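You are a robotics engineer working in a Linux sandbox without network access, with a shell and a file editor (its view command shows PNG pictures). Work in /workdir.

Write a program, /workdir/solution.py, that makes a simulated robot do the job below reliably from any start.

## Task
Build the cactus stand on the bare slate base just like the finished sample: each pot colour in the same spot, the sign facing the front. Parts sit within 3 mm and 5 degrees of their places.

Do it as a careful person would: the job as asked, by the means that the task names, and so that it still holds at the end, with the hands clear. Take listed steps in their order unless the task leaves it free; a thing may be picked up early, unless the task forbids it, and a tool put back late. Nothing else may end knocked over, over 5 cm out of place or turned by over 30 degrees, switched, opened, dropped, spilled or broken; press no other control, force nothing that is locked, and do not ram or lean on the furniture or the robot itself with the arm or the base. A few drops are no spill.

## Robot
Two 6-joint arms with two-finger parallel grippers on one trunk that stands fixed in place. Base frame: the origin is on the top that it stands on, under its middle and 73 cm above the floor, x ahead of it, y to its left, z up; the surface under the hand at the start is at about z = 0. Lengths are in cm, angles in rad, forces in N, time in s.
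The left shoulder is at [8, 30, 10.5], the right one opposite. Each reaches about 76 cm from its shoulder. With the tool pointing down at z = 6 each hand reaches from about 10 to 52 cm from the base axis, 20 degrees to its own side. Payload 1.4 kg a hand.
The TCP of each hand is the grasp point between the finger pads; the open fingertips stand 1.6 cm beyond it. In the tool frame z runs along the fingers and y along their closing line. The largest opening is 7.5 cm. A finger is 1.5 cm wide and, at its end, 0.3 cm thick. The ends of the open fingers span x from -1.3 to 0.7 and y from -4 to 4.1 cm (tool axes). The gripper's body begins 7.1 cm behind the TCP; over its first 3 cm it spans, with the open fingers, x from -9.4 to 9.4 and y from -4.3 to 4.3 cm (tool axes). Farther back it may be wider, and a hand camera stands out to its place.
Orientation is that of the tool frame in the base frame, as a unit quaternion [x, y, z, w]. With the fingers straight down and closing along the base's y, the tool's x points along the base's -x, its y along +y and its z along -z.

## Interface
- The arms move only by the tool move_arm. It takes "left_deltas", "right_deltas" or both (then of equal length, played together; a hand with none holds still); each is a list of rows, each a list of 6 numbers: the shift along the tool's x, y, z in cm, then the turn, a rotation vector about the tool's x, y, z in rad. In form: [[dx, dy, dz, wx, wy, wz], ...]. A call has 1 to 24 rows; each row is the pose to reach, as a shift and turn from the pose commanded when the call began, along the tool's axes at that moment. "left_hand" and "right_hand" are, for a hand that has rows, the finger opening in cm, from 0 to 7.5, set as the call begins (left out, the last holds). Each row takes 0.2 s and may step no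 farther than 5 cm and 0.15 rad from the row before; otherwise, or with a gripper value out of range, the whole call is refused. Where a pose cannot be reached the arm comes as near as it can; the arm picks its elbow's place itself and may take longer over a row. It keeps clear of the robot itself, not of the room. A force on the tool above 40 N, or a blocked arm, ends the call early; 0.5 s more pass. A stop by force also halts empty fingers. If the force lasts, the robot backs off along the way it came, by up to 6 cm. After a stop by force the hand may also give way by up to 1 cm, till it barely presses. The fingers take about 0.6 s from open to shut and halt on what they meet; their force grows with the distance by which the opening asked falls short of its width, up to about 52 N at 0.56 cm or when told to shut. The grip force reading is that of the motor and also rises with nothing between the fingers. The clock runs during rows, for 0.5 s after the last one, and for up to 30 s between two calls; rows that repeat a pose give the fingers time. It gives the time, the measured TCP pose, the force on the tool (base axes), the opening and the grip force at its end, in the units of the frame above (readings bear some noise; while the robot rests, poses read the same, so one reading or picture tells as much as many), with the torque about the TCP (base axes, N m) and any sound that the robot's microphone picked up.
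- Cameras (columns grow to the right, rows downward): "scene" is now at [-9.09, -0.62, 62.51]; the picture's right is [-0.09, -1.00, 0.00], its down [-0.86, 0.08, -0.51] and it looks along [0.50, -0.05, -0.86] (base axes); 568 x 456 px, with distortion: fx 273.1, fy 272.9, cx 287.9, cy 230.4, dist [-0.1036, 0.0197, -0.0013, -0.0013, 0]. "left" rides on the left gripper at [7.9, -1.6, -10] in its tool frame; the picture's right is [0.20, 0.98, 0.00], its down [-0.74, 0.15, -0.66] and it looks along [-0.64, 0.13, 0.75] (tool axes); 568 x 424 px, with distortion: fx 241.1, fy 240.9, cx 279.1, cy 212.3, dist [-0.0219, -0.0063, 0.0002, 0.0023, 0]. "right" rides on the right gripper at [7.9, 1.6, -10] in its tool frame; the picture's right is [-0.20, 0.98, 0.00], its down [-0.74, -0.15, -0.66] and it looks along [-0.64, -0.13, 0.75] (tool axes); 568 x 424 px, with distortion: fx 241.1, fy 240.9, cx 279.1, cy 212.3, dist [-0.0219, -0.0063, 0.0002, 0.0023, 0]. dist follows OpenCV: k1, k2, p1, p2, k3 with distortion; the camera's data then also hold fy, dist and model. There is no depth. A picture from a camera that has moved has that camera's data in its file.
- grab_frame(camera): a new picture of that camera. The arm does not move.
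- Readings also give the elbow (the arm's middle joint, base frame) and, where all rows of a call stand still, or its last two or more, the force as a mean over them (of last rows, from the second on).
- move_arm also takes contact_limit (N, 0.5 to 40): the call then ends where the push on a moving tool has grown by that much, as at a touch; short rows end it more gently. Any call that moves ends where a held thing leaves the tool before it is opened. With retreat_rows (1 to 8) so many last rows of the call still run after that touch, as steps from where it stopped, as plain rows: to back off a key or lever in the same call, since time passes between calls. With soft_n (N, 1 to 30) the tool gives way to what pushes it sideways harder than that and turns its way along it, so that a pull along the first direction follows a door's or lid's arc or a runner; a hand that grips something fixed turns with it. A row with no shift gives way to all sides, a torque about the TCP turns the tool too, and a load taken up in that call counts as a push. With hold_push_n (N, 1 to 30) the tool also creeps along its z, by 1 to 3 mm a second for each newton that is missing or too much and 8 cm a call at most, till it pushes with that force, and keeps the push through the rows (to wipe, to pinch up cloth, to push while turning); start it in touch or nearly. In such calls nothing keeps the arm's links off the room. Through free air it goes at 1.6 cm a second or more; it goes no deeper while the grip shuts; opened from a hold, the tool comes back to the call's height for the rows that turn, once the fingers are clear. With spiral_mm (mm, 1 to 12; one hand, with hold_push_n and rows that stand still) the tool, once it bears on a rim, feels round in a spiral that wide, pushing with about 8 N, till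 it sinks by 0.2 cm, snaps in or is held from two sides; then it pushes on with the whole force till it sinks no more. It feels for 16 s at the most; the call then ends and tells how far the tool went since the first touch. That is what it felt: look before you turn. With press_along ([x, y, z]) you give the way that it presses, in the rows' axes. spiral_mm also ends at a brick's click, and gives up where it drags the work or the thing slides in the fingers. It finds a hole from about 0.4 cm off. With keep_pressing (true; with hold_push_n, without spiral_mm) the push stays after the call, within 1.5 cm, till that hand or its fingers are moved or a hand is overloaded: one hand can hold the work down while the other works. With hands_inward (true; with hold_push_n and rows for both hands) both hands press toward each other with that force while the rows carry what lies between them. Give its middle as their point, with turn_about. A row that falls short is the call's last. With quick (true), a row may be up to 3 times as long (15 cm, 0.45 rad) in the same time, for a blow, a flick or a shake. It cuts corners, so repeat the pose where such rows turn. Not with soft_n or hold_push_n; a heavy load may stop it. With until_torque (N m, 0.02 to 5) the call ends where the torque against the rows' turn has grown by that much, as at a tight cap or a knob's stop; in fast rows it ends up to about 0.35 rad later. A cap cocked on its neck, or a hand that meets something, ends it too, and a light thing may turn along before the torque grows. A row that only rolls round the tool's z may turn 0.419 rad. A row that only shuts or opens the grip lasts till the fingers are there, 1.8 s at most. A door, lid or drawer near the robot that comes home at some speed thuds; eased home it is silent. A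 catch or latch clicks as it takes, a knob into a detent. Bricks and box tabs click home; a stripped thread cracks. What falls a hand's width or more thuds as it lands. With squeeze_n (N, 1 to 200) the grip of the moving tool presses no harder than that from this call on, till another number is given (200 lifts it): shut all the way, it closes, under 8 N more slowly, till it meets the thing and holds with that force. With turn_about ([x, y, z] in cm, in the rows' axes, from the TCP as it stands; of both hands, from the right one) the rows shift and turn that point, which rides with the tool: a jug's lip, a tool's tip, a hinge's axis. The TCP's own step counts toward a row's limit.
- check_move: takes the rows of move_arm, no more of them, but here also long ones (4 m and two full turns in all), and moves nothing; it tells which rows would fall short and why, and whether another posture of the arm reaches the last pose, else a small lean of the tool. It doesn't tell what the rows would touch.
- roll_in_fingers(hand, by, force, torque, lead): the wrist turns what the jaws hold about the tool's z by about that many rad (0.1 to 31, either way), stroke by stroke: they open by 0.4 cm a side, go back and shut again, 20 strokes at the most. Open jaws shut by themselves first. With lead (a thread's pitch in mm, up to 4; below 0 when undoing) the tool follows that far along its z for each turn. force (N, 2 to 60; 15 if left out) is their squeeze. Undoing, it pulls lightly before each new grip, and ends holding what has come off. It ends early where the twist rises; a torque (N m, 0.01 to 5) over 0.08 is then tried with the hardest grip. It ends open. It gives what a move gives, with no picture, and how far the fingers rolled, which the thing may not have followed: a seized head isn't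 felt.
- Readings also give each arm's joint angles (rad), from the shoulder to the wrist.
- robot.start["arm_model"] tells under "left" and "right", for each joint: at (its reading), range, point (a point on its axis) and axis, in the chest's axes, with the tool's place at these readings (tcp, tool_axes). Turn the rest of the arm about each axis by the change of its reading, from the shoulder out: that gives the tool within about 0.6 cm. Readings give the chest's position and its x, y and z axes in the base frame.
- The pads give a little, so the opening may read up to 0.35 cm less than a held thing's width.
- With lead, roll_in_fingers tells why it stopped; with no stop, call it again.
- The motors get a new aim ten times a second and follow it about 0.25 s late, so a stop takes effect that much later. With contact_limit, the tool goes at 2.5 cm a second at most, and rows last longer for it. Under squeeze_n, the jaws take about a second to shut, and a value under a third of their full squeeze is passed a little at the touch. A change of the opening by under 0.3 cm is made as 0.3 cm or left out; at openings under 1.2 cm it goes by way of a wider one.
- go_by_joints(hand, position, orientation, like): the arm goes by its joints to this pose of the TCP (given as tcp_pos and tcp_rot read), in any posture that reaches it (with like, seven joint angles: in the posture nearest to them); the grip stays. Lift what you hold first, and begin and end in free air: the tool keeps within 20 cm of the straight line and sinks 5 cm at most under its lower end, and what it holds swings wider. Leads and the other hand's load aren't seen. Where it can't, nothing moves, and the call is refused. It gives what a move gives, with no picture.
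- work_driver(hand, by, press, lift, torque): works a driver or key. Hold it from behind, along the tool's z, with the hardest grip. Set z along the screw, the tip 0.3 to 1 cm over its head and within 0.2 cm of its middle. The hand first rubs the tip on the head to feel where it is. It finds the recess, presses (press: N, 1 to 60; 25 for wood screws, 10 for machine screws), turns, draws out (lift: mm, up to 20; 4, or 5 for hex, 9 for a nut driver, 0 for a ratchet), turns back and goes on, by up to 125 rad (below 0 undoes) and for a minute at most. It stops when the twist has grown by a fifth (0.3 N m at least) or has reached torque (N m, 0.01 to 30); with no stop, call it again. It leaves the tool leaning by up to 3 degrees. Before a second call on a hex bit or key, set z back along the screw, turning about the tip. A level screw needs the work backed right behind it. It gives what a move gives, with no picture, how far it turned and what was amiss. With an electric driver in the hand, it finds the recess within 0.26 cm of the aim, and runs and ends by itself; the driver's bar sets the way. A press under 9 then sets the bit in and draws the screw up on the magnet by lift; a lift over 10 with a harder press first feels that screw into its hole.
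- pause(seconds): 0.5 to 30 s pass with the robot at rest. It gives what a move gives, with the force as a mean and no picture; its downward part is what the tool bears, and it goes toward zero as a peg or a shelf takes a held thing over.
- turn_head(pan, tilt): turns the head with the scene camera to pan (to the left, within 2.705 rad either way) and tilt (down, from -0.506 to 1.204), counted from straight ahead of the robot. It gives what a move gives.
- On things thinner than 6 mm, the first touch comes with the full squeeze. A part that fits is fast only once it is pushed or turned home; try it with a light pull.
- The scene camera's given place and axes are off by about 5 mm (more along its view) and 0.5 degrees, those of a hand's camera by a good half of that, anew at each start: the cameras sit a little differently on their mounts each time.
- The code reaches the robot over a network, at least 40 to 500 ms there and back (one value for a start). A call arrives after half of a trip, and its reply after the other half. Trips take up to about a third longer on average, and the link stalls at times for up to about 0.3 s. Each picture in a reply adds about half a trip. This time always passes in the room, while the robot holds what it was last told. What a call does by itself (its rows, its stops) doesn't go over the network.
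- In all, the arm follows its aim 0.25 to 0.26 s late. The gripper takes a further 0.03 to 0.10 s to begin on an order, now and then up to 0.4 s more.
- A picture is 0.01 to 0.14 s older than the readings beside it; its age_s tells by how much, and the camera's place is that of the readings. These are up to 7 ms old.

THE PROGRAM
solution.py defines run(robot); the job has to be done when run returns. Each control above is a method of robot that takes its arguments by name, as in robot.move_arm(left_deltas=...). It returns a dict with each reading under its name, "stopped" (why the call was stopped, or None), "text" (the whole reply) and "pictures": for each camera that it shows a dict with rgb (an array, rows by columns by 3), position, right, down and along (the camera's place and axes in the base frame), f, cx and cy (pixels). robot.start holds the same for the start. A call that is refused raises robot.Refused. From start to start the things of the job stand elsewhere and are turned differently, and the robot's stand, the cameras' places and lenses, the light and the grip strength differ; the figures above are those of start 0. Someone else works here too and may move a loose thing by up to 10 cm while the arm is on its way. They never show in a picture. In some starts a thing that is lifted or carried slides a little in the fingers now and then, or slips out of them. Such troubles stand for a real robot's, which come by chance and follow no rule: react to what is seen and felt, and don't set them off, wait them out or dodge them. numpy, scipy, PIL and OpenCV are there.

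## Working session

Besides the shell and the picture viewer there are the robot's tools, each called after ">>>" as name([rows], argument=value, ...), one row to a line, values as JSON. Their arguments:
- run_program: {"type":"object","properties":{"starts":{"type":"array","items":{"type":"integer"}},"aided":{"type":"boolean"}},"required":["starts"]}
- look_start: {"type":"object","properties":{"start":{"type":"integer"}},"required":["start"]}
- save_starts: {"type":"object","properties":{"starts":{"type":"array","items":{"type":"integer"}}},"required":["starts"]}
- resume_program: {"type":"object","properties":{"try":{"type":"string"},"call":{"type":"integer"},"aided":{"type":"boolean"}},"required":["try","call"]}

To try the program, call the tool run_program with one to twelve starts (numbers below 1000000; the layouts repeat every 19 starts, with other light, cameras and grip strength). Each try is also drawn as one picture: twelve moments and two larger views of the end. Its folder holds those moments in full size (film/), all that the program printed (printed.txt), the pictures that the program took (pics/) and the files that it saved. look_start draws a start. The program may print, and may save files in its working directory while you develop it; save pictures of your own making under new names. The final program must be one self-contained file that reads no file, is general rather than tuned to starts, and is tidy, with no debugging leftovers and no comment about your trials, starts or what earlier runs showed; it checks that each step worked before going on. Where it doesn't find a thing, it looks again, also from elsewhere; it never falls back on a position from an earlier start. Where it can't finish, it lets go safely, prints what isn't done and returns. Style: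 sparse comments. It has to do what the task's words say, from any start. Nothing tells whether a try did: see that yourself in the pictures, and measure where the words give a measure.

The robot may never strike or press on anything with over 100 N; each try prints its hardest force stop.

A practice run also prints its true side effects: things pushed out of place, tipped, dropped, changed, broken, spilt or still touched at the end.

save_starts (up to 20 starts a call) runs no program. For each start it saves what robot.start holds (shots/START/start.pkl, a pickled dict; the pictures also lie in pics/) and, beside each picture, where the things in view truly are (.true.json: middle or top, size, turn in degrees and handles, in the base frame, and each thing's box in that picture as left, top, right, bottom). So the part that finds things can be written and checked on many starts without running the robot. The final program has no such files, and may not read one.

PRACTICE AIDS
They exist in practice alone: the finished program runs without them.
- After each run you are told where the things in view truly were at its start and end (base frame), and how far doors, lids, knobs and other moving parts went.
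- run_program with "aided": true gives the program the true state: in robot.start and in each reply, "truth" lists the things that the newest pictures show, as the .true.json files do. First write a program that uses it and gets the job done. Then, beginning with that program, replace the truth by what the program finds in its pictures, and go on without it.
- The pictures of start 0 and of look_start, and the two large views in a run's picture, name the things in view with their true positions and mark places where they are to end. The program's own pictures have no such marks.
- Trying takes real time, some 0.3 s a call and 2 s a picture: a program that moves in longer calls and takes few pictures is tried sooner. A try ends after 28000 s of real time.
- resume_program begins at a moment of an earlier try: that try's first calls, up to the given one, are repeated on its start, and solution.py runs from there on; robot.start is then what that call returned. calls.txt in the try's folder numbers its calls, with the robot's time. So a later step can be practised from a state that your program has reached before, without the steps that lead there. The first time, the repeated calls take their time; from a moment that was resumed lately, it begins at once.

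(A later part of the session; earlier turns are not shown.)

```bash
cd /workdir && cat src/k_job.py
```

```text
# ---------------------------------------------------------------- taking and placing

class Kind:
    """How a kind of part is held and put in place."""

    def __init__(self, shape, across, width, opening, tip, leans, rims, entry, reach, take, put, squeeze):
        self.shape, self.across, self.width, self.opening, self.tip = shape, across, width, opening, np.array(tip)
        self.leans, self.rims, self.entry, self.reach = leans, rims, np.array(entry, float), np.array(reach)
        self.take, self.put, self.squeeze, self.lift = take, put, squeeze, rims[0] + 0.6
        self.room, self.firm = (0.7, 4) if shape is POT else (1.2, 9)
        self.hover = np.array({BOARD: (-1.3, 0, 1.2), POT: (-0.8, 0, 1.5)}.get(shape, (0, 0, 1.5))) + rims[0] * EZ
        self.edge_on = width < 1

    def grasps(self):
        """Poses of the tool in the part's frame, each with a cost and an opening, the best first."""
        spots = {BOARD: [(cost + tight, y * EY, self.opening - 0.5 * tight) for tight in (0, 1.8)
                         for cost, y in ((0, 0), (1.1, 1.8), (1.1, -1.8), (7, 4.5), (7, -4.5))],
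                 SIGN: [(0.6 * abs(y), y * EY, self.opening) for y in (0, 2, -2, 4, -4)],
                 POT: [(0, 0.22 * EZ, self.opening), (2, (0.3, 0, 0.15), 3.0), (2, (-0.3, 0, 0.1), 3.0)]}
        found = []
        for rank, lean in enumerate(np.array(self.leans) * DEG):
            for yaw in (0,) if self.across == 1 else (np.pi / 2, -np.pi / 2):
                axes = tool_axes(yaw, lean)
                for cost, aside, opening in spots.get(self.shape, [(0, 0, self.opening)]):
                    tip = self.tip + aside + 0.55 * abs(np.sin(lean)) * (self.shape is not POT) * EZ
                    found.append((cost + 0.3 * min(rank, 7), pose(tip - 1.6 * axes[:, 2], axes), opening))
        return sorted(found, key=lambda f: f[0])

    def fills(self, opening):
        return -0.25 < opening - self.width < 0.2

    def held(self, load, loose, depth):
        """How well a load's pose is known: tightly along the closing line, to depth along the line of sight."""
        axis, pinch = np.arange(3) == self.across, self.tip + 0.6 * EZ
        shift, turn = (0.02, 0.2) if self.edge_on else (0.05, 1.0)
        cov = np.linalg.inv(spread(np.where(axis, shift, 0.12 * loose), np.where(axis, 1.5 * loose, turn)))
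        sight = unit((pinch - inv(load.T)[:3, 3]) * ~axis)
        cov[:3, :3] += (depth ** 2 - (0.12 * loose) ** 2) * np.outer(sight, sight)
        lever = np.eye(6)
        lever[:3, 3:] = np.cross(np.eye(3), pinch)
        return np.linalg.inv(lever @ cov @ lever.T)

    def pinched(self, within):
        """The part's pose in the tool's frame once the fingers have centred and squared it."""
        closing = within[:3, self.across] * np.sign(within[1, self.across])
        tip = apply(within, self.tip)
        return pose(tip * [1, 0, 1], rot(np.cross(closing, EY))) @ pose(-tip) @ within


KINDS = {
    PANEL: Kind(PANEL, 1, 0.4, 2.4, (0.6, 0, 3.4), (20, 27, 13, 34, 41), [TONGUE], (0, 0, -TONGUE), (0, 3),
                (0.25, 0.1, 0.25, 1.2, 1.5, 1.2), (0.045, 0.04, 0.15, 1.2, 0.7, 0.4), 200),
    BOARD: Kind(BOARD, 0, 3.0, 4.6, (0, 0, 0.14), (14, 20, 7, 26, 0, 33, -8, 40, 47), [TAB], (0, 0, 0), (5, 0),
                (0.2, 0.3, 0.06, 1.5, 1.0, 2.0), (0.05, 0.04, 0.15, 0.7, 1.2, 0.35), 200),
    SIGN: Kind(SIGN, 0, 0.4, 2.0, (0, 0, 1.1), (20, 26, 14, 32, 38, 46), [FORK + NOTCH, FORK], (0, 0, 0), (5, 0),
               (0.1, 0.25, 0.15, 1.2, 1.2, 1.2), (0.05, 0.04, 0.15, 0.7, 1.2, 0.35), 200),
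    POT: Kind(POT, 1, 2.0, 3.8, (0, 0, 1.2), (24, 19, 29, 14, 35, 8, 42, 0, 47, -8, -16, -27), [POCKET], (0, 0, 0),
              (0, 0), (0.1, 0.12, 0.12, 1.5, 1.5, 6), (0.06, 0.06, 0.12, 1.5, 1.5, 6), 38),
}


Plan = collections.namedtuple("Plan", "cost arm grasp opening start turn")


def backed(T, span, back=1.0):
    """The tool's pose drawn up and back by span."""
    return shifted(T, span * unit(EZ - back * (T[:3, 2] - T[2, 2] * EZ) / (1 - T[2, 2])))


class Job(Survey):
    def __init__(self, robot):
        super().__init__(robot)
        self.failed, self.attempt, self.workplace = [], None, None

    def seat(self, place):
        """Where the part for this place belongs, by the parts that bear it."""
        what, *at = place
        if what == "panel":
            return nudge(self.base.T, [SLOT_X, at[0] * SLOT_Y, BASE_TOP, 0, 0, 0])
        if what == "pot":
            board = self.built["board", at[0]].T
            side = at[1] * np.sign(board[:3, 1] @ self.base.T[:3, 1])
            return pose(apply(board, (0, side * POCKET_Y, BOARD_TOP - POCKET)), self.base.T[:3, :3])
        x, z, up = (STEP_X[at[0]], STEP_Z[at[0]], TAB) if what == "board" else \
            (POST_X, POST_Z - FORK - NOTCH, FORK + NOTCH)
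        left, right = (apply(self.built["panel", side].T, (x, 0, z + up)) for side in (1, -1))
        upright = self.base.T[:3, 2]
        ahead = unit(np.cross(left - right, upright))
        return pose((left + right) / 2 - up * upright, frame(ahead, np.cross(upright, ahead), upright))

    def stance(self, arm, goal, part, opening):
        """Cost of taking or leaving a part with the tool at goal; infinite if it can't be done."""
        kind, q, worst = KINDS[part.shape], None, 9
        cost = 0.02 * max(0, np.linalg.norm(goal[:2, 3] - arm.points[0, :2]) - 35)
        for T in (T for a, T in self.failed if a is arm):
            cost += 3 * np.exp(-np.sum((gap(goal, T) * [1, 1, 1, 6, 6, 6]) ** 2) / 8)
        for rise in (0, kind.lift):
            q, off = arm.solve(shifted(goal, rise * EZ), q)
            own = own_room(arm, q, opening)
            if off > 0.05 or own < 0.05:
                return np.inf
            spare = np.minimum(q - arm.limits[:, 0], arm.limits[:, 1] - q)
            cost += 1.5 * (np.maximum(0, 1 - spare / 0.15) ** 2).sum() + 2 * max(0, 1 - q[2] / 0.8)
            cost += max(0, 1 - own / 2.5) ** 2 + 4 * max(0, 1 - own) ** 2
            worst = min(worst, distance(arm_points(arm, q, opening, None), self.obstacles(part)))
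        return np.inf if worst < 0.15 else cost + 4 * max(0, 1 - worst / kind.room) ** 2

    def stand_off(self, arm, goal, span, opening):
        """Joint angles that put the hand about span away from a pose, with room round it."""
        found = []
        for rank, (part, back) in enumerate(itertools.product((1, 0.7, 0.45), (1, 0, -0.6))):
            q, off = arm.solve(backed(goal, part * span, back))
            if off < 0.25 * span:
                room = clearance(arm, q, self.obstacles(), opening)
                found.append((min(room, 0.1 * span) - 0.02 * rank, q))
        room, q = max(found, key=lambda f: f[0], default=(-1, None))
        if room < -0.1:
            raise Blocked(f"no room for the {arm.name} hand")
        return q

    def plan(self, part, start, seat, limit=np.inf):
        """The best way to bring a part from one pose to another; None if each costs more than limit."""
        def cheapest(T, turns, price, budget):
            found = (np.inf, 0)
            for turn in sorted(turns, key=abs):
                if price * abs(turn) < min(budget, found[0]):
                    cost = self.stance(arm, T @ flat_pose(0, 0, turn) @ grasp, part, opening)
                    found = min(found, (cost + price * abs(turn), turn))
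            return found

        best, pot = None, part.shape is POT
        for (cost, grasp, opening), arm in itertools.product(KINDS[part.shape].grasps(), self.arms):
            if pot:
                away = start[:3, 3] - arm.points[0]
                start = flat_pose(*start[:2, 3], np.arctan2(away[1], away[0]), start[2, 3])
                cost += 4 * (seat[2, 3] > 1 and -grasp[2, 2] < np.cos(38 * DEG))
            turns = np.arange(-120, 121, 10) * DEG if pot else [0, np.pi] if part.shape is BOARD else [0]
            ends = [0] if not pot else turns[::2] if seat[2, 3] < 1 else np.arange(-30, 31, 15) * DEG
            put, turn = cheapest(seat, ends, 1.0, limit - cost)
            if cost + put >= limit:
                continue
            take, spin = cheapest(start, turns, 0.5 * pot, limit - cost - put)
            if cost + put + take < limit:
                limit = cost + put + take
                best = Plan(limit, arm, grasp, opening, start @ flat_pose(0, 0, spin), turn)
        return best

    def watch_part(self, arm, part, doubt, enough=None):
        """Finds a loose part near where it should be; doubt is 1 for a first look."""
        view = arm.picture()
        before, others = part.T.copy(), [arm.fingers()] + [b for b in self.things.values() if b is not part]
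        turn = 0.01 if part.shape is POT else 0.3 + 3 * doubt
        tilt = 0.1 if part.shape is POT else 0.5
        lean = 0.5 + 1.5 * doubt if part.shape in (PANEL, PAIR) else tilt
        along = 0.1 + (0.15 if part.shape is SIGN and part.studied else 0.6) * doubt
        info = spread([0.1 + 0.6 * doubt, along, 0.1 + 0.15 * doubt], [lean, tilt, turn])
        enough = enough or (0.65 if KINDS[part.shape].edge_on else 0.75)
        need = enough - (0.33 if part.shape is POT else 0.25)
        score = search(view, [part], others, info, False, enough, *((6, 40) if doubt > 0.5 else (1, 14)))
        note("part " + part.name, arm, view, [part], score=score, d=gap(before, part.T) * [1, 1, 1, 57, 57, 57], n=part.shown)  #DEBUG
        if score < need:
            part.T = before
        return score >= need

    def study(self, part, *mates):
        """Looks at a part from where its pose shows best; its mates stand fixed to it."""
        tried, before = [], part.T
        for _ in range(3):
            arm = self.look_over([part], (20, 26), tried)
            part.studied = bool(arm) and self.watch_part(arm, part, 1.0, 0.85)
            if part.studied:
                shift = flat_pose(*part.T[:2, 3], yaw_of(part.T)) @ inv(flat_pose(*before[:2, 3], yaw_of(before)))
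                for b in mates:
                    b.T, b.studied = shift @ b.T, True
                return

    def study_panels(self):
        """Finds both panels at once, so that neither is taken for the other."""
        self.study(*self.racked)
        pair = self.things.pop("panels")
        for y in (RACK_Y, -RACK_Y):
            self.add("panel", PANEL, pair.T @ pose((0, y, RACK_TOP))).studied = pair.studied

    def take(self, part, plan):
        kind, arm, grasp, part.T = KINDS[part.shape], plan.arm, plan.grasp, plan.start
        self.attempt = (arm, part.T @ grasp)
        for span, doubt in ((7.0, 0.45 if part.studied and kind.edge_on else 1.0), (2.5, 0.15)):
            self.travel(arm, self.stand_off(arm, part.T @ grasp, span, plan.opening), 0.3 * span - 0.25, plan.opening)
            if not self.watch_part(arm, part, doubt):
                part.tint, part.studied, part.missed = None, False, part.missed + 1
                self.empty.append((part.shape, part.T))
                raise Trouble(f"the {part.name} isn't where it was")
        tip = pose(apply(part.T, kind.tip), part.T[:3, :3])
        for span in (1.4, 0.3) if plan.opening < kind.opening else (0.3,):
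            arm.glide(backed(part.T @ grasp, span + 0.1), 0.8)
            arm.settle(backed(part.T @ grasp, span), tip, np.array(kind.take) * [1, 1, 3, 1, 1, 1], 4)
            self.watch_part(arm, part, 0.05)
        if arm.settle(part.T @ grasp, tip, kind.take) > 3.5:
            raise Trouble(f"the fingers don't get round the {part.name}")
        within = inv(arm.tool) @ part.T
        arm.grip(0, squeeze_n=kind.squeeze)
        note("grip", arm, w=arm.width, e=gap(inv(grasp), within) * [1, 1, 1, 57, 57, 57], f=arm.force)  #DEBUG
        if not kind.fills(arm.width):
            arm.grip(plan.opening)
            arm.glide(backed(arm.tool, 2.5))
            raise Trouble(f"the {part.name} wasn't gripped")
        del self.things[part.name]
        arm.load = Body(part.shape, inv(arm.mount) @ kind.pinched(within), rides=True, name=part.name)
        arm.load.tint, arm.taken = part.tint, (part.T, arm.load.T)
        arm.glide(shifted(arm.tool, kind.lift * EZ), 0.5)
        self.watch_load(arm, arm.picture())

    def watch_load(self, arm, view):
        """Finds the part in the fingers, as far as the hand's own camera can tell."""
        load, kind = arm.load, KINDS[arm.load.shape]
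        if not kind.fills(arm.width):
            raise Trouble(f"the {load.name} has slipped out")
        before = inv(arm.mount) @ kind.pinched(arm.mount @ load.T)
        others, best = [arm.fingers()] + list(self.things.values()), (0.4, before)
        for loose, tries, bar in ((0.1, 0, 0),) if kind.edge_on else ((1, 0, 0), (5, 5, 0.12)):
            if best[0] < 0.72:
                load.T = before.copy()
                info = kind.held(load, loose, 0.02 if load.shape is POT else 0.12 * loose)
                score = search(view, [load], others, info, False, 0.72, tries, 40)
                best = max(best, (score - bar, load.T), key=lambda b: b[0])
        load.T = best[1]
        note("load", arm, view, [load], score=best[0], loose=loose, d=gap(before, load.T) * [1, 1, 1, 57, 57, 57], n=load.shown, w=arm.width)  #DEBUG

    def frame_parts(self):
        return [self.base] + [b for b in self.built.values() if b.shape is not POT]

    def find_stand(self, view, hiders, doubt):
        """Moves the view to where it must be to show the stand so."""
        told, parts = view.T.copy(), self.frame_parts()
        others = hiders + [b for b in self.things.values() if b not in parts]
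        info = spread(0.12 + 0.4 * doubt, 0.3 + 0.7 * doubt)
        score = search(view, parts, others, info, True, 0.75, 5, 32 if doubt > 0.5 else 14)
        if score > 0.55:
            for b in parts[1:]:
                b.info = spread(0.02, [0.6 if b.shape is PANEL else 0.1, 0.1, 0.15]) if b.shape is not BOARD else \
                    spread([0.03, 0.05, 0.02], 0.2)
            fit(view, parts, others, info, (4, 3, 2), told)
            for b in parts:
                b.info = None
        self.score = score  #DEBUG
        return score > 0.55

    def watch_stand(self, arm, doubt, view):
        """Finds the stand, and the part in the hand, in one picture."""
        if arm.load:
            self.watch_load(arm, view)
        told = arm.tool @ arm.mount
        before = self.base.T  #DEBUG
        view.T = told.copy()
        found = self.find_stand(view, [arm.fingers()] + [arm.load] * bool(arm.load), doubt)
        if found:
            shift = told @ inv(view.T)
            for b in [self.base, *self.built.values()]:
                b.T = shift @ b.T
        view.T = told
        note("stand", arm, view, self.frame_parts(), score=self.score, d=gap(before, self.base.T) * [1, 1, 1, 57, 57, 57], sd=np.sqrt(np.diag(view.cov))[:3],  #DEBUG
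             lean=[gap(self.base.T, b.T)[3] / DEG for b in self.frame_parts() if b.shape is PANEL])  #DEBUG
        return found

    def held(self, arm, doubt=0.0):
        """The part in the hand as a thing in the room; doubt is 1 until it has been seen from the side."""
        load, kind = arm.load, KINDS[arm.load.shape]
        info = kind.held(load, 1 + 0.7 * doubt, 0.15 + 0.45 * doubt) if kind.edge_on else \
            kind.held(load, 0.4, 0.12 + 0.25 * doubt)
        return Body(load.shape, arm.tool @ arm.mount @ load.T, info, name=load.name)

    def agreement(self, arm, own, T):
        """How well the hand's own picture bears out a pose of its load."""
        load = Body(arm.load.shape, T, rides=True)
        load.info, others = KINDS[load.shape].held(load, 0.1, 0.02), [arm.fingers()] + list(self.things.values())
        fit(own, [load], others, None, (3, 2))
        return match(own, [load], others)

    def watch_aside(self, arm, doubt, own):
        """The other hand's camera tells how far the part is from this hand's camera."""
        helper, part = self.other(arm), self.held(arm, doubt)
        view, hiders = helper.picture(), [helper.fingers(), arm.as_body()]
        if not self.find_stand(view, hiders + [part], 1.0):
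            note("aside fails", helper, view, [part] + self.frame_parts(), s2=self.score)  #DEBUG
            return False
        before, info, others = part.T, part.info, hiders + list(self.things.values())
        to_camera, edge_on, sign = inv(arm.tool @ arm.mount), KINDS[part.shape].edge_on, part.shape is SIGN
        part.covered = 5.3 * sign
        starts, found = [(0, 0)] * edge_on + [(0, 8 if doubt else 3)], []
        for along, tries in starts + [(y, 3) for y in (1.3, -1.3, 2.6, -2.6) if doubt and sign]:
            part.T = before @ pose(along * EY)
            score = search(view, [part], others, info, False, 0.85 - 0.1 * sign, tries) + 0.05 * sign
            backing = self.agreement(arm, own, to_camera @ part.T) if edge_on else 0
            found.append((score + 0.6 * backing - 0.03 * abs(along), score, part.T))
        _, score, part.T = max(found, key=lambda f: f[0])
        note("aside", helper, view, [part] + self.frame_parts(), score=score, all=[f[0] for f in found], s2=self.score, d=gap(before, part.T) * [1, 1, 1, 57, 57, 57], sd=np.sqrt(np.diag(part.cov))[:3], n=part.shown)  #DEBUG
        if score < 0.55 or part.shape is POT and (part.edges["P"][:, 2] < POT_BAND - 0.1).sum() < 15:
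            return False
        arm.load.T = to_camera @ part.T
        return True

    def lower(self, arm, T):
        """Sets the part in the hand down at a pose on the table, or back into its slot."""
        def goal(rise):
            return shifted(T @ inv(arm.mount @ arm.load.T), rise * EZ)

        kind = KINDS[arm.load.shape]
        self.travel(arm, arm.solve(goal(kind.lift + 1))[0], 1.0)
        self.watch_load(arm, arm.picture())
        if arm.line(goal(0)) is None:
            arm.load.T = arm.taken[1]
        rise, tolerance = (kind.lift, kind.put) if kind.edge_on else (0.35, (0.4, 0.4, 0.2, 1.5, 1.5, 5))
        arm.glide(goal(rise + 0.15), 0.6)
        arm.settle(goal(rise), T, tolerance, 3)
        arm.send([q + arm.bearing(T[:3, 3], 1.5) for q in arm.line(goal(0), pace=0.2) or [arm.q]])
        self.let_go(arm, T)

    def let_go(self, arm, T, place=None):
        part = self.things[arm.load.name] = Body(arm.load.shape, T, name=arm.load.name)
        part.tint = arm.load.tint
        if place:
            self.built[place] = part
        arm.send([arm.motor - 0.7 * (part.shape is POT) * arm.bearing(T[:3, 3], 0)])
        arm.grip(KINDS[part.shape].width + 1.2)
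        arm.load = None
        arm.glide(backed(arm.tool, 1.0), 0.5)
        self.travel(arm, self.stand_off(arm, arm.tool, 3.0, arm.width), 0.3)

    def put_back(self, arm):
        origin, within = arm.taken
        if KINDS[arm.load.shape].edge_on:
            arm.load.T = within
        self.lower(arm, origin)

    def relay(self, part, place):
        """Moves a part to a spot from which it can be brought to its place; false if that is no help."""
        points = load_points(part.shape)
        spots = [flat_pose(x, y, yaw) for x in np.arange(18, 40, 3.0) for y in np.arange(-36, 18, 3.0)
                 for yaw in ((0,) if part.shape is POT else (0, 0.7, -0.7))]
        spots = [T for T in spots if self.workplace.find_simplex(apply(T, points)[:, :2]).min() >= 0 and
                 distance(np.c_[apply(T, points), np.zeros(len(points))], self.obstacles(part)) > 2.5]
        spots.sort(key=lambda T: apart(T, part.T) + apart(T, self.base.T) - T[0, 3])
        spots = (T for T in spots[:40:2] if self.plan(part, T, self.seat(place), 3))
        direct = self.plan(part, part.T, self.seat(place), 7)
        limit = direct.cost - 1 if direct else np.inf
        plans = [(self.plan(part, part.T, T, limit), T) for T in itertools.islice(spots, 3)]
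        plans = sorted((p for p in plans if p[0]), key=lambda p: p[0].cost)
        if not plans:
            return False
        plan, T = plans[0]
        note(f"relay {part.name}", plan.arm, cost=plan.cost, opening=plan.opening, z=plan.grasp[:3, 2], to=T[:2, 3])  #DEBUG
        self.take(part, plan)
        self.lower(plan.arm, T @ flat_pose(0, 0, plan.turn))
        return True

    def candidates(self, place):
        """The parts that would do for a place, in the order to try them."""
        def effort(board):
            plan = self.plan(board, board.T, self.seat(("board", 2)))
            return plan.cost if plan else 99

        if place[0] == "pot":
            return [self.pot_for(place)]
        if place[0] == "board":
            self.find("boards")
            boards = self.loose(BOARD)
            return sorted(boards, key=effort, reverse=True) if len(boards) > 1 else boards
        return sorted(self.loose(PANEL if place[0] == "panel" else SIGN), key=lambda b: -b.T[1, 3])

    def fetch(self, place):
        """Takes a part for the place; gives the arm, and the turn that the part is to have there."""
        limit = {"pot": 4.5, "board": 7}.get(place[0], np.inf)
        for attempt in range(7):
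            parts = self.candidates(place)
            if not parts:
                raise Trouble(f"no {place[0]} can be found")
            try:
                if KINDS[parts[0].shape].edge_on and not parts[0].studied:
                    self.study(parts[0])
                for part in parts:
                    plan = self.plan(part, part.T, self.seat(place), limit)
                    if plan:
                        note(f"plan {place} {part.name}", plan.arm, cost=plan.cost, lean=np.arccos(-plan.grasp[2, 2]) / DEG, turn=plan.turn / DEG)  #DEBUG
                        self.take(part, plan)
                        return plan.arm, plan.turn
                if limit == np.inf or attempt < 2 - parts[0].studied:
                    self.study(parts[0])
                elif not self.relay(parts[0], place):
                    limit = np.inf
            except Blocked:
                note("BLOCKED")  #DEBUG
                if any(arm.load for arm in self.arms):
                    raise
                self.failed.append(self.attempt)
        raise Trouble(f"no way to bring a {place[0]}")

    def seen_seated(self, arm, places, doubted):
        """Those of the places whose parts this hand's camera shows sitting in them."""
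        view, good = arm.picture(), []
        for place in places if self.watch_stand(arm, 0.6, view) else ():
            part = self.built[place]
            if part.shape in (POT, SIGN):
                part.T = self.seat(place)
            seen = Body(part.shape, part.T.copy(), name=part.name)
            others = [arm.fingers()] + [b for b in self.things.values() if b is not part]
            turns = {POT: (2, 2, 0.01), SIGN: (2, 0.2, 1)}.get(part.shape, (2, 2, 1))
            score = search(view, [seen], others, spread(0.15, turns), False, 0.75, 2, 14)
            off = gap(part.T, seen.T)
            if score > (0.67 if doubted and part.shape is POT else 0.55) and \
                    np.linalg.norm(off[:3] / [0.55, 0.55, 0.32]) < 1 and np.linalg.norm(off[3:]) < 4 * DEG:
                good.append(place)
            note("placed " + part.name, arm, view, [seen], ok=place in good, score=score, d=off * [1, 1, 1, 57, 57, 57], n=seen.shown)  #DEBUG
        return good

    def confirm(self, places, arm=None):
        """Looks, from several sides if need be, whether parts sit in their places; any that doesn't is loose again."""
        tried = []
        for looks in range(4):
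            arm = arm or self.look_over([self.built[place] for place in places], (20, 25, 30), tried)
            if not arm:
                break
            good = self.seen_seated(arm, places, looks > 0)
            places, arm = [place for place in places if place not in good], None
            if not places:
                return
        names = [self.built.pop(place).name for place in places]
        raise Trouble(f"not seen in its place: {', '.join(names)}")

    def recover(self):
        """Frees the hands after a step that failed, and looks over the table again."""
        for arm in self.arms:
            load = arm.load
            if load and not KINDS[load.shape].fills(arm.width):
                arm.load = None
                if KINDS[load.shape].edge_on:
                    self.things[load.name] = Body(load.shape, arm.taken[0], name=load.name)
            elif load and not KINDS[load.shape].edge_on:
                self.put_back(arm)
        self.survey("base")

    def fill(self, place):
        for attempt in range(8):
            try:
                if attempt:
                    self.recover()
                if place in self.built:
                    return self.confirm([place])
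                arm, turn = next(((arm, 0) for arm in self.arms if arm.load), None) or self.fetch(place)
                return Placing(self, arm, place, turn).run()
            except (Trouble, self.robot.Refused) as trouble:
                note(f"TROUBLE {trouble}")  #DEBUG
                snapshot(self, "trouble")  #DEBUG
                print(f"{describe(place)}: {trouble}")
                self.failed += [self.attempt] * bool(self.attempt)
                self.attempt = None
        raise Trouble(f"the {describe(place)} couldn't be put in its place")

    def calibrate_arms(self):
        for arm in self.arms:
            self.find("base")
            if arm not in self.calibrated:
                if not (self.calibrate(arm) and self.base_stayed()):
                    del self.things["base"]
                    raise Trouble(f"the {arm.name} hand's camera doesn't find the base where it was")
                self.calibrated.append(arm)

    def prepare(self):
        for step in (self.clear_view, lambda: self.find("base", "rack", "sample"), self.calibrate_arms,
                     lambda: self.find("holder"), self.read_sample, self.inspect_pots,
                     self.study_panels, lambda: self.study(self.things["sign"], self.things["holder"])):
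            for left in (3, 2, 1, 0):
                try:
                    step()
                    break
                except (Trouble, self.robot.Refused) as trouble:
                    if not left:
                        raise
                    note(f"TROUBLE {trouble}")  #DEBUG
                    print(f"Trying again: {trouble}")
        corners = np.vstack([apply(b.T, b.shape.corners)[:, :2] for b in self.things.values()])
        self.workplace = Delaunay(corners)

    def build(self):
        for _ in range(3):
            for place in PLACES:
                if place not in self.built:
                    snapshot(self, "_".join(map(str, place)))  #DEBUG
                    self.fill(place)
            snapshot(self, "end")  #DEBUG
            try:
                return self.confirm(POT_PLACES + [("sign",)])
            except Trouble as trouble:
                print(trouble)

    def finish(self):
        """Puts back what is still held, parks the arms and tells what isn't done."""
        for arm in sorted(self.arms, key=lambda arm: not arm.load) * 3:
            with contextlib.suppress(Trouble, self.robot.Refused):
                if arm.load and KINDS[arm.load.shape].fills(arm.width):
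                    self.put_back(arm)
                self.park(arm)
        missing = [describe(place) for place in PLACES if place not in self.built]
        print(f"Not done: {', '.join(missing)}." if missing else "The stand is built.")
```

```bash
cd /workdir && cat src/j_place.py src/h_bench.py src/e_room.py
```

```text
# ---------------------------------------------------------------- putting a part in its place

# The hand's own camera can't tell how far away a pot is, so a pot that doesn't go in is tried nearer and farther.
GROPE = 0.17 * np.array([0, 0, 1, -1, 0, 2, -2, 1, 0, -1, 3, -3])


class Placing:
    def __init__(self, job, arm, place, turn):
        self.job, self.arm, self.place, self.turn = job, arm, place, turn
        self.kind = KINDS[arm.load.shape]
        self.helped, self.doubt, self.tried, self.ahead = False, 1.0, [], 0.0

    def seat(self, rise=0.0):
        return self.job.seat(self.place) @ flat_pose(0, 0, self.turn, rise) @ pose(self.ahead * EX)

    def goal(self, rise):
        """The tool's pose with the part so far above its seat."""
        return self.seat(rise) @ inv(self.arm.mount @ self.arm.load.T)

    def hover(self):
        """The tool's pose with the part above its seat and well before the next step."""
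        return shifted(self.goal(0), self.job.base.T[:3, :3] @ self.kind.hover)

    def entry(self, rise=0.0):
        return self.seat(rise) @ pose(self.kind.entry)

    def error(self):
        """Where the part's leading end is, from its seat."""
        return gap(self.entry(), self.job.held(self.arm).T @ pose(self.kind.entry))

    def look(self, doubt=0.1):
        job, arm = self.job, self.arm
        view = arm.picture()
        if not job.watch_stand(arm, doubt, view) and not job.watch_stand(arm, 1.0, arm.picture()):
            raise Trouble("the stand isn't where it was")
        if self.helped:
            self.doubt = 0.0 if job.watch_aside(arm, self.doubt, view) else 1.0

    def call_helper(self):
        """Has the other hand look on from the side, from another place each time."""
        job, arm = self.job, self.arm
        if arm.load.shape is not BOARD:
            part = job.held(arm, 1)
            shift = (self.goal(POCKET + 0.1) - arm.tool)[:3, 3] * (part.shape is POT)
            part.T = shifted(part.T, shift)
            self.helped |= job.turn_to(job.other(arm), [part, job.base], (19, 24, 30, 36), self.tried, shift=shift)
            self.doubt = 0.0 if self.helped and job.watch_aside(arm, 1.0, arm.picture()) else 1.0

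    def above(self, rim, rise):
        """The pose from which the shoulder alone brings the part down onto a rim."""
        q = self.arm.solve(self.goal(rim), self.arm.q)[0]
        q[1] += rise / self.arm.levers(self.entry(rim)[:3, 3])[1]
        return self.arm.tool_at(q)

    def tell(self, tag):  #DEBUG
        note(tag, self.arm, e=self.error() * [1, 1, 1, 57, 57, 57], f=self.arm.force)  #DEBUG

    def check_room(self):
        """A part that has shifted in the fingers may need the hand where there is no room for it."""
        arm = self.arm
        q, off = arm.solve(self.goal(0), arm.q)
        if off > 0.25 or distance(arm_points(arm, q, arm.width, None), self.job.obstacles()) < -0.15:
            raise Trouble(f"the {arm.load.name} has shifted in the fingers")

    def align(self, rim):
        arm, tolerance = self.arm, np.array(self.kind.put)
        self.check_room()
        arm.glide(self.above(rim, 0.35), 0.7)
        for _ in range(3):
            self.look()
            self.check_room()
            if self.error()[2] > rim + 1.1:
                arm.glide(shifted(arm.tool, 0.6 * EZ), 0.4)
                arm.glide(self.hover(), 0.7)
                return False
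            if arm.settle(self.above(rim, 0.25), self.entry(rim), 1.3 * tolerance, 0) < 1:
                return True
            left = arm.settle(self.above(rim, 0.25), self.entry(rim), tolerance)
        return left < 4

    def tap(self, rim):
        """Lets the part down onto a rim, ever more firmly; true if it goes past."""
        arm, point = self.arm, self.entry(rim)[:3, 3]
        q = arm.motor.copy()
        q[1] -= (self.error()[2] - rim + 0.15 * (self.kind.shape is POT)) / arm.levers(point)[1]
        for forces in [f for f in ((0, 1.5), (3, 4), (5.5, 7)) if f[1] <= self.kind.firm]:
            arm.send([q + arm.bearing(point, force) for force in forces])
            self.tell("tap")  #DEBUG
            if self.error()[2] < rim - 0.22 - 0.025 * forces[1]:
                return True
        return False

    def press(self):
        """Pushes the part home; true if it is seen to sit there."""
        arm, kind, point = self.arm, self.kind, self.entry()[:3, 3]
        for force, slack in ((0.45 * kind.firm, 0.2), (kind.firm, min(0.4, 0.45 * kind.rims[-1]))):
            path = arm.line(self.goal(0), pace=0.3)
            if path is None:
                return False
            arm.send([q + arm.bearing(point, f) for q, f in zip(path, np.linspace(1, force, len(path)))])
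            self.look()
            self.tell("press")  #DEBUG
            e = self.error()
            if e[2] + np.abs(e[3:5]) @ kind.reach < slack:
                return True
        return False

    def rise_to(self, height):
        if self.error()[2] < height - 0.25:
            self.arm.glide(shifted(self.arm.tool, (height - self.error()[2]) * EZ), 0.4)

    def insert(self):
        rims = self.kind.rims
        for attempt, ahead in enumerate(GROPE):
            self.rise_to(rims[0] + 0.35)
            self.ahead = ahead * (self.kind.shape is POT)
            if attempt % 4 == 0:
                self.call_helper()
            if not attempt:  #DEBUG
                snapshot(self.job, "hover", P=self)  #DEBUG
            aligned = self.align(rims[0])
            self.tell("aligned")  #DEBUG
            past = aligned and self.tap(rims[0])
            if past and len(rims) > 1:
                rims = rims[1:]
            elif past and self.press():
                return
            else:
                rims = [rim for rim in self.kind.rims if self.error()[2] > rim - 0.45] or self.kind.rims[-1:]
        raise Trouble(f"the {self.arm.load.name} doesn't go in")

    def run(self):
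        job, arm = self.job, self.arm
        job.attempt = (arm, self.goal(0))
        job.travel(arm, arm.solve(self.hover())[0])
        self.look(1.0)
        try:
            self.insert()
        except Trouble:
            self.rise_to(self.kind.lift)
            raise
        job.let_go(arm, self.seat() @ pose(-self.ahead * EX), self.place)
        job.confirm([self.place], arm)


# ---------------------------------------------------------------- the bench: what is where, and getting about

REST = np.array([-0.8, 0.05, 1.35, 1.45, 1.57, 0.0])


class Bench:
    def __init__(self, robot):
        self.robot = robot
        self.arms = self.left, self.right = Arm(robot, "left"), Arm(robot, "right")
        self.things, self.built, self.calibrated = {}, {}, []
        self.furniture = [Body(post_shape(2.3, 70), pose(R=rot(-0.145 * EY))), Body(post_shape(4.5, 5), pose())]
        self.furniture += [Body(post_shape(4.5, 16), flat_pose(*arm.points[0, :2], 0)) for arm in self.arms]

    @property
    def base(self):
        return self.things["base"]

    def loose(self, shape):
        return [b for b in self.things.values() if b.shape is shape and b not in self.built.values()]

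    def obstacles(self, *skip):
        return self.furniture + [b for b in self.things.values() if b not in skip]

    def other(self, arm):
        return self.arms[arm is self.left]

    def travel(self, arm, goal, margin=1.5, opening=None, alone=True):
        """Goes to joint angles around everything known; if alone, the other arm is parked first."""
        if alone:
            self.park(self.other(arm))
        load = arm.load and (arm.load.shape, arm.mount @ arm.load.T)
        bodies = self.obstacles() + [self.other(arm).as_body()]
        corners = route(arm, arm.q, goal, bodies, max(arm.width, opening or 0), load, margin)
        if corners is None:
            raise Blocked(f"no free way for the {arm.name} hand")
        arm.follow(resample(arm, corners, *((2.5, 0.09) if load else (3.5, 0.11))), opening)

    def vantages(self, arm, subjects, spans, leans, shift):
        """Joint angles at which the camera will see the subjects once the other hand has shifted, the best first."""
        partner = self.other(arm).as_body()
        sunk, later = (Body(partner.shape, shifted(partner.T, way)) for way in (-2.5 * EZ, shift))
        fingers = Body(gripper_shape(arm.side, 7.5), inv(arm.mount), rides=True)
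        scene = list(dict.fromkeys([fingers, later, *subjects, *self.things.values()]))
        centre = np.mean([apply(b.T, b.shape.centre) for b in subjects], 0)
        away, view, found = centre - arm.points[0], copy.copy(arm.lens), []
        for turn, lean, span in itertools.product(range(-120, 121, 20), leans, spans):
            axes = tool_axes(np.arctan2(away[1], away[0]) + turn * DEG, lean * DEG)
            q, off = arm.solve(looking_at(arm, centre, axes, span, 16 * DEG), margin=0.08)
            if off > 3 or clearance(arm, q, self.obstacles(), 7.5, floor=3) < 2.5 or \
                    distance(arm_points(arm, q, 7.5, None), [partner, sunk, later]) < 3.5:
                continue
            view.T, cost = arm.tool_at(q) @ arm.mount, 0.002 * np.abs(q - arm.q).max()
            for b in subjects:
                e = outline(view, b, scene, 0.5)
                J, weight = edge_slopes(view, b, e)[0], np.minimum(e["size"] / 3, 1.5) / (1 + 4 * (e["kind"] == CREASE))
                known = spread(1, 10) if b.info is None else b.info
                left = np.diag(np.linalg.inv(J.T @ (J * weight[:, None]) + known))
                cost += np.sqrt(left[:3].sum() + 16 * left[3:].sum() * (b.shape is not POT))
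                if b.info is not None:
                    cost += 0.15 * (1 - len(J) / max(len(outline(view, b, [b])["P"]), 1))
            found.append((cost, q))
        return [q for _, q in sorted(found, key=lambda f: f[0])]

    def turn_to(self, arm, subjects, spans, tried, leans=(15, 30, 45), shift=(0, 0, 0)):
        """Takes the camera to a view of the subjects that isn't among those tried; false if there is none."""
        fresh = (q for q in self.vantages(arm, subjects, spans, leans, shift)
                 if all(a is not arm or np.abs(q - old).max() > 0.25 for a, old in tried))
        for q in itertools.islice(fresh, 4):
            tried.append((arm, q))
            with contextlib.suppress(Blocked):
                self.travel(arm, q, 2.5, 7.5, alone=False)
                return True
        return False

    def look_over(self, subjects, spans, tried, leans=(15, 30, 45)):
        """Parks one arm and turns the other, the nearer if it can, to the subjects; gives that arm."""
        for arm in sorted(self.calibrated, key=lambda arm: np.linalg.norm(subjects[0].T[:3, 3] - arm.points[0])):
            self.park(self.other(arm))
            if self.turn_to(arm, subjects, spans, tried, leans):
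                return arm
        return None

    def park(self, arm):
        if np.abs(arm.q - REST).max() > 0.2:
            self.travel(arm, REST, 2.0, alone=False)

    def clear_view(self):
        for arm in self.arms:
            back = arm.solve(pose(arm.points[0] * [1, 1, 0] + [22, 0, 15], tool_axes(0, 5 * DEG)), arm.q)[0]
            arm.follow(resample(arm, [arm.q, back, REST], 3.5, 0.11))

    def calibrate(self, arm):
        """Learns an arm's errors from pictures of the bare base; true if enough of them showed it."""
        base, arm.errors = self.base, USUAL.copy()
        cal, centre = Calibration(arm, base.T), apply(base.T, BASE_TOP * EZ)
        away = centre - arm.points[0]
        heading, candidates = np.arctan2(away[1], away[0]), []
        for turn, lean, bend, span in itertools.product((0, -45, 45, -95, 95), (-10, 10, 30), (5, 25, 40), (19, 25)):
            axes = rot(EZ * heading) @ rot(-EY * bend * DEG) @ tool_axes(turn * DEG, lean * DEG)
            goal = looking_at(arm, centre, axes, span)
            if goal[2, 3] > 7:
                q, off = arm.solve(goal, margin=0.1)
                if off < 0.1 and clearance(arm, q, self.obstacles(), 7.5, floor=2.5) > 3:
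                    candidates.append(q)
        plan, views = cal.choose(candidates, 8), []
        while plan:
            q = plan.pop(int(np.argmin([np.abs(q - arm.q).max() for q in plan])))
            self.travel(arm, q, 3.0, 7.5)
            view = arm.picture()
            if not views:
                seat_camera(arm, [view])
                view.T = arm.tool @ arm.mount
            views.append(view)
            info = np.linalg.inv(cal.doubt(arm.q) * 1.5 + np.linalg.inv(spread(0.1, 0.3)))
            others = [arm.fingers()] + [b for b in self.things.values() if b is not base]
            score = search(view, [base], others, info, True, 0.85, 12, 24 if len(cal.shots) > 2 else 48)
            if score > 0.7:
                cal.add(inv(base.T) @ view.T, view.cov)
            note("calibrate", arm, view, [base], score=score, )  #DEBUG
            if len(views) - len(cal.shots) > 3:
                break
        return len(cal.shots) > 4


# ---------------------------------------------------------------- keeping clear of things

OVERHEAD = 7.0
BENT = np.array([0.035, 0.035, 0.3, 0.07, 0.035, 0.035])
FOOT = ConvexHull(np.vstack([rectangle((-3.6, 3.6), (-10, 10), 0), circle(0, 0, 6.4, 3.6, 8)])).equations


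@functools.lru_cache(64)
def hand_points(side, opening):
    """Points that cover the hand, in the tool's frame, each with a radius."""
    fingers, body = Shape((1, 1, 1)), Shape((1, 1, 1))
    fingers.solids = gripper_shape(side, opening).solids[:4]
    body.box((-9.2, 0.7), (-4.2, 4.2), (-8.3, -6.9))
    body.box((-9, -7), (-2.5, 2.5), (-10.4, -8.3))
    wrist = [(-4.4, 0, z, 3.3) for z in (-11, -13.5, -16)]
    camera = [(8.4, 1.8 * side, -11.2, 2.1)] + [(x, 0.2 * side * x, -11.5, 1.8) for x in (0, 2, 4, 6)]
    return np.vstack([np.pad(fingers.skin(0.7), ((0, 0), (0, 1))),
                      np.pad(body.skin(0.9), ((0, 0), (0, 1)), constant_values=0.2), wrist, camera])


@functools.lru_cache(64)
def load_points(shape):
    return shape.skin(0.6)


def post_shape(radius, height):
    S = block_shape((-radius, radius), (-radius, radius), (0, height))
    S.blocks = np.array([[0, 0, 0, 0, 0, max(height - radius, 0), radius]], float)
    return S


def distance(points, bodies):
    """Least distance from balls (x, y, z, radius) to the bodies' blocks."""
    least = 6.0
    for b in bodies:
        P = (points[:, :3] - b.T[:3, 3]) @ b.T[:3, :3]
        near = np.linalg.norm(P - b.shape.centre, axis=1) - points[:, 3] < b.shape.radius + least
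        if near.any():
            B, P = b.shape.blocks, P[near, None]
            out = np.maximum(B[:, :3] - P, P - B[:, 3:6])
            d = np.linalg.norm(np.maximum(out, 0), axis=2) + np.minimum(out.max(2), 0)
            least = min(least, (d - B[:, 6] - points[near, 3:]).min())
    return least


def arm_points(arm, q, opening, load):
    """Balls that cover the hand, the forearm and a load (shape, pose in the tool's frame)."""
    T, joints = arm.tool_at(q), arm.chain(q)[2]
    balls = hand_points(arm.side, round(opening, 1))
    if load is not None:
        balls = np.vstack([balls, np.pad(apply(load[1], load_points(load[0])), ((0, 0), (0, 1)))])
    links = np.vstack([np.linspace(joints[2], joints[3], 8), (joints[3] + joints[4]) / 2, joints[4]])
    return np.vstack([np.c_[apply(T, balls[:, :3]), balls[:, 3]], np.c_[links, np.full(len(links), 4.0)]])


def own_room(arm, q, opening):
    """Room to the zones round its leaning pole, its upper arms and its feet that the robot keeps a hand out of."""
    balls = hand_points(arm.side, round(opening, 1))
    T, _, joints = arm.chain(q)
    P, upper = apply(T, balls[:, :3]), joints[2] - joints[1]
    along = np.clip((P - joints[1]) @ upper / (upper @ upper), 0, 1)
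    foot = (np.c_[P[:, 0], np.abs(P[:, 1]), P[:, 2]] - np.abs(joints[0]) * [1, 1, 0]) @ FOOT[:, :3].T + FOOT[:, 3]
    return (np.min([np.hypot(P[:, 0] + 0.145 * P[:, 2], P[:, 1]) - 5.4,
                    np.linalg.norm(P - joints[1] - along[:, None] * upper, axis=1) - 4.85,
                    np.hypot(P[:, 0] - joints[0, 0] - 1.2, P[:, 1] + 1.05 * joints[0, 1]) - 5.9,
                    foot.max(1) - 2.0], 0) - balls[:, 3]).min()


def clearance(arm, q, bodies, opening, load=None, floor=0.0):
    balls = arm_points(arm, q, opening, load)
    return min(distance(balls, bodies), (balls[:, 2] - balls[:, 3]).min() - floor, 3 * own_room(arm, q, opening))


def resample(arm, corners, step, turn):
    """Joint path through corners in steps of about so many cm or rad, slow at both ends."""
    path = np.vstack([corners[:1]] + [np.linspace(a, b, 9)[1:] for a, b in zip(corners, corners[1:])])
    poses = [arm.chain(q)[0] for q in path]
    gaps = np.array([gap(a, b) for a, b in zip(poses, poses[1:])])
    length = np.maximum(np.linalg.norm(gaps[:, :3], axis=1) / step, np.linalg.norm(gaps[:, 3:], axis=1) / turn)
    length = np.r_[0, np.cumsum(length + 1e-6)]
    n = int(length[-1]) + 3
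    pace = np.minimum(1, np.minimum(np.arange(1, n + 1) / 2, np.arange(n, 0, -1) / 3))
    at = np.cumsum(pace) / pace.sum() * length[-1]
    return np.array([np.interp(at, length, path[:, j]) for j in range(6)]).T


def route(arm, start, goal, bodies, opening, load, margin):
    """Corners of a joint path from start to goal that keeps the margin, over the top if need be."""
    def room(q):
        return clearance(arm, q, bodies, opening, load)

    def lowest(q):
        balls = arm_points(arm, q, opening, load)
        return (balls[:, 2] - balls[:, 3]).min()

    def climb(q, height, back):
        T, out = arm.tool_at(q), [q]
        rise = height - T[2, 3]
        for s in np.linspace(0, 1, 2 + int(rise / 4))[1:] if rise > 0.5 else ():
            way = EZ - back * (T[:3, 2] - T[2, 2] * EZ)
            out.append(arm.solve(shifted(T, s * rise * way), out[-1], BENT)[0])
        return out

    ends = [(arm.tool_at(q)[:3, 3], room(q), lowest(q)) for q in (start, goal)]
    top = max(end[0][2] for end in ends)
    best = (-9, None)
    for height in [0, top, top + 3] + [h for h in (9, 12, 15, 18, 21, 24, 28, 32) if h > top + 4]:
        for back in (0, 0.7, -0.8) if height else (0,):
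            corners = climb(start, height, back) + climb(goal, height, back)[::-1]
            worst = 9
            for q in resample(arm, corners, 1.2, 0.08):
                at = arm.tool_at(q)[:3, 3]
                need = min([margin] + [0.7 * free - 0.1 + 0.1 * np.linalg.norm(at - p) for p, free, _ in ends])
                high = min([OVERHEAD] + [low - 1 + 0.7 * np.linalg.norm((at - p)[:2]) for p, _, low in ends])
                worst = min(worst, room(q) - need, lowest(q) - high)
                if worst < best[0]:
                    break
            if worst >= 0:
                return corners
            best = max(best, (worst, corners), key=lambda b: b[0])
    return best[1] if best[0] > -0.5 * margin else None
```

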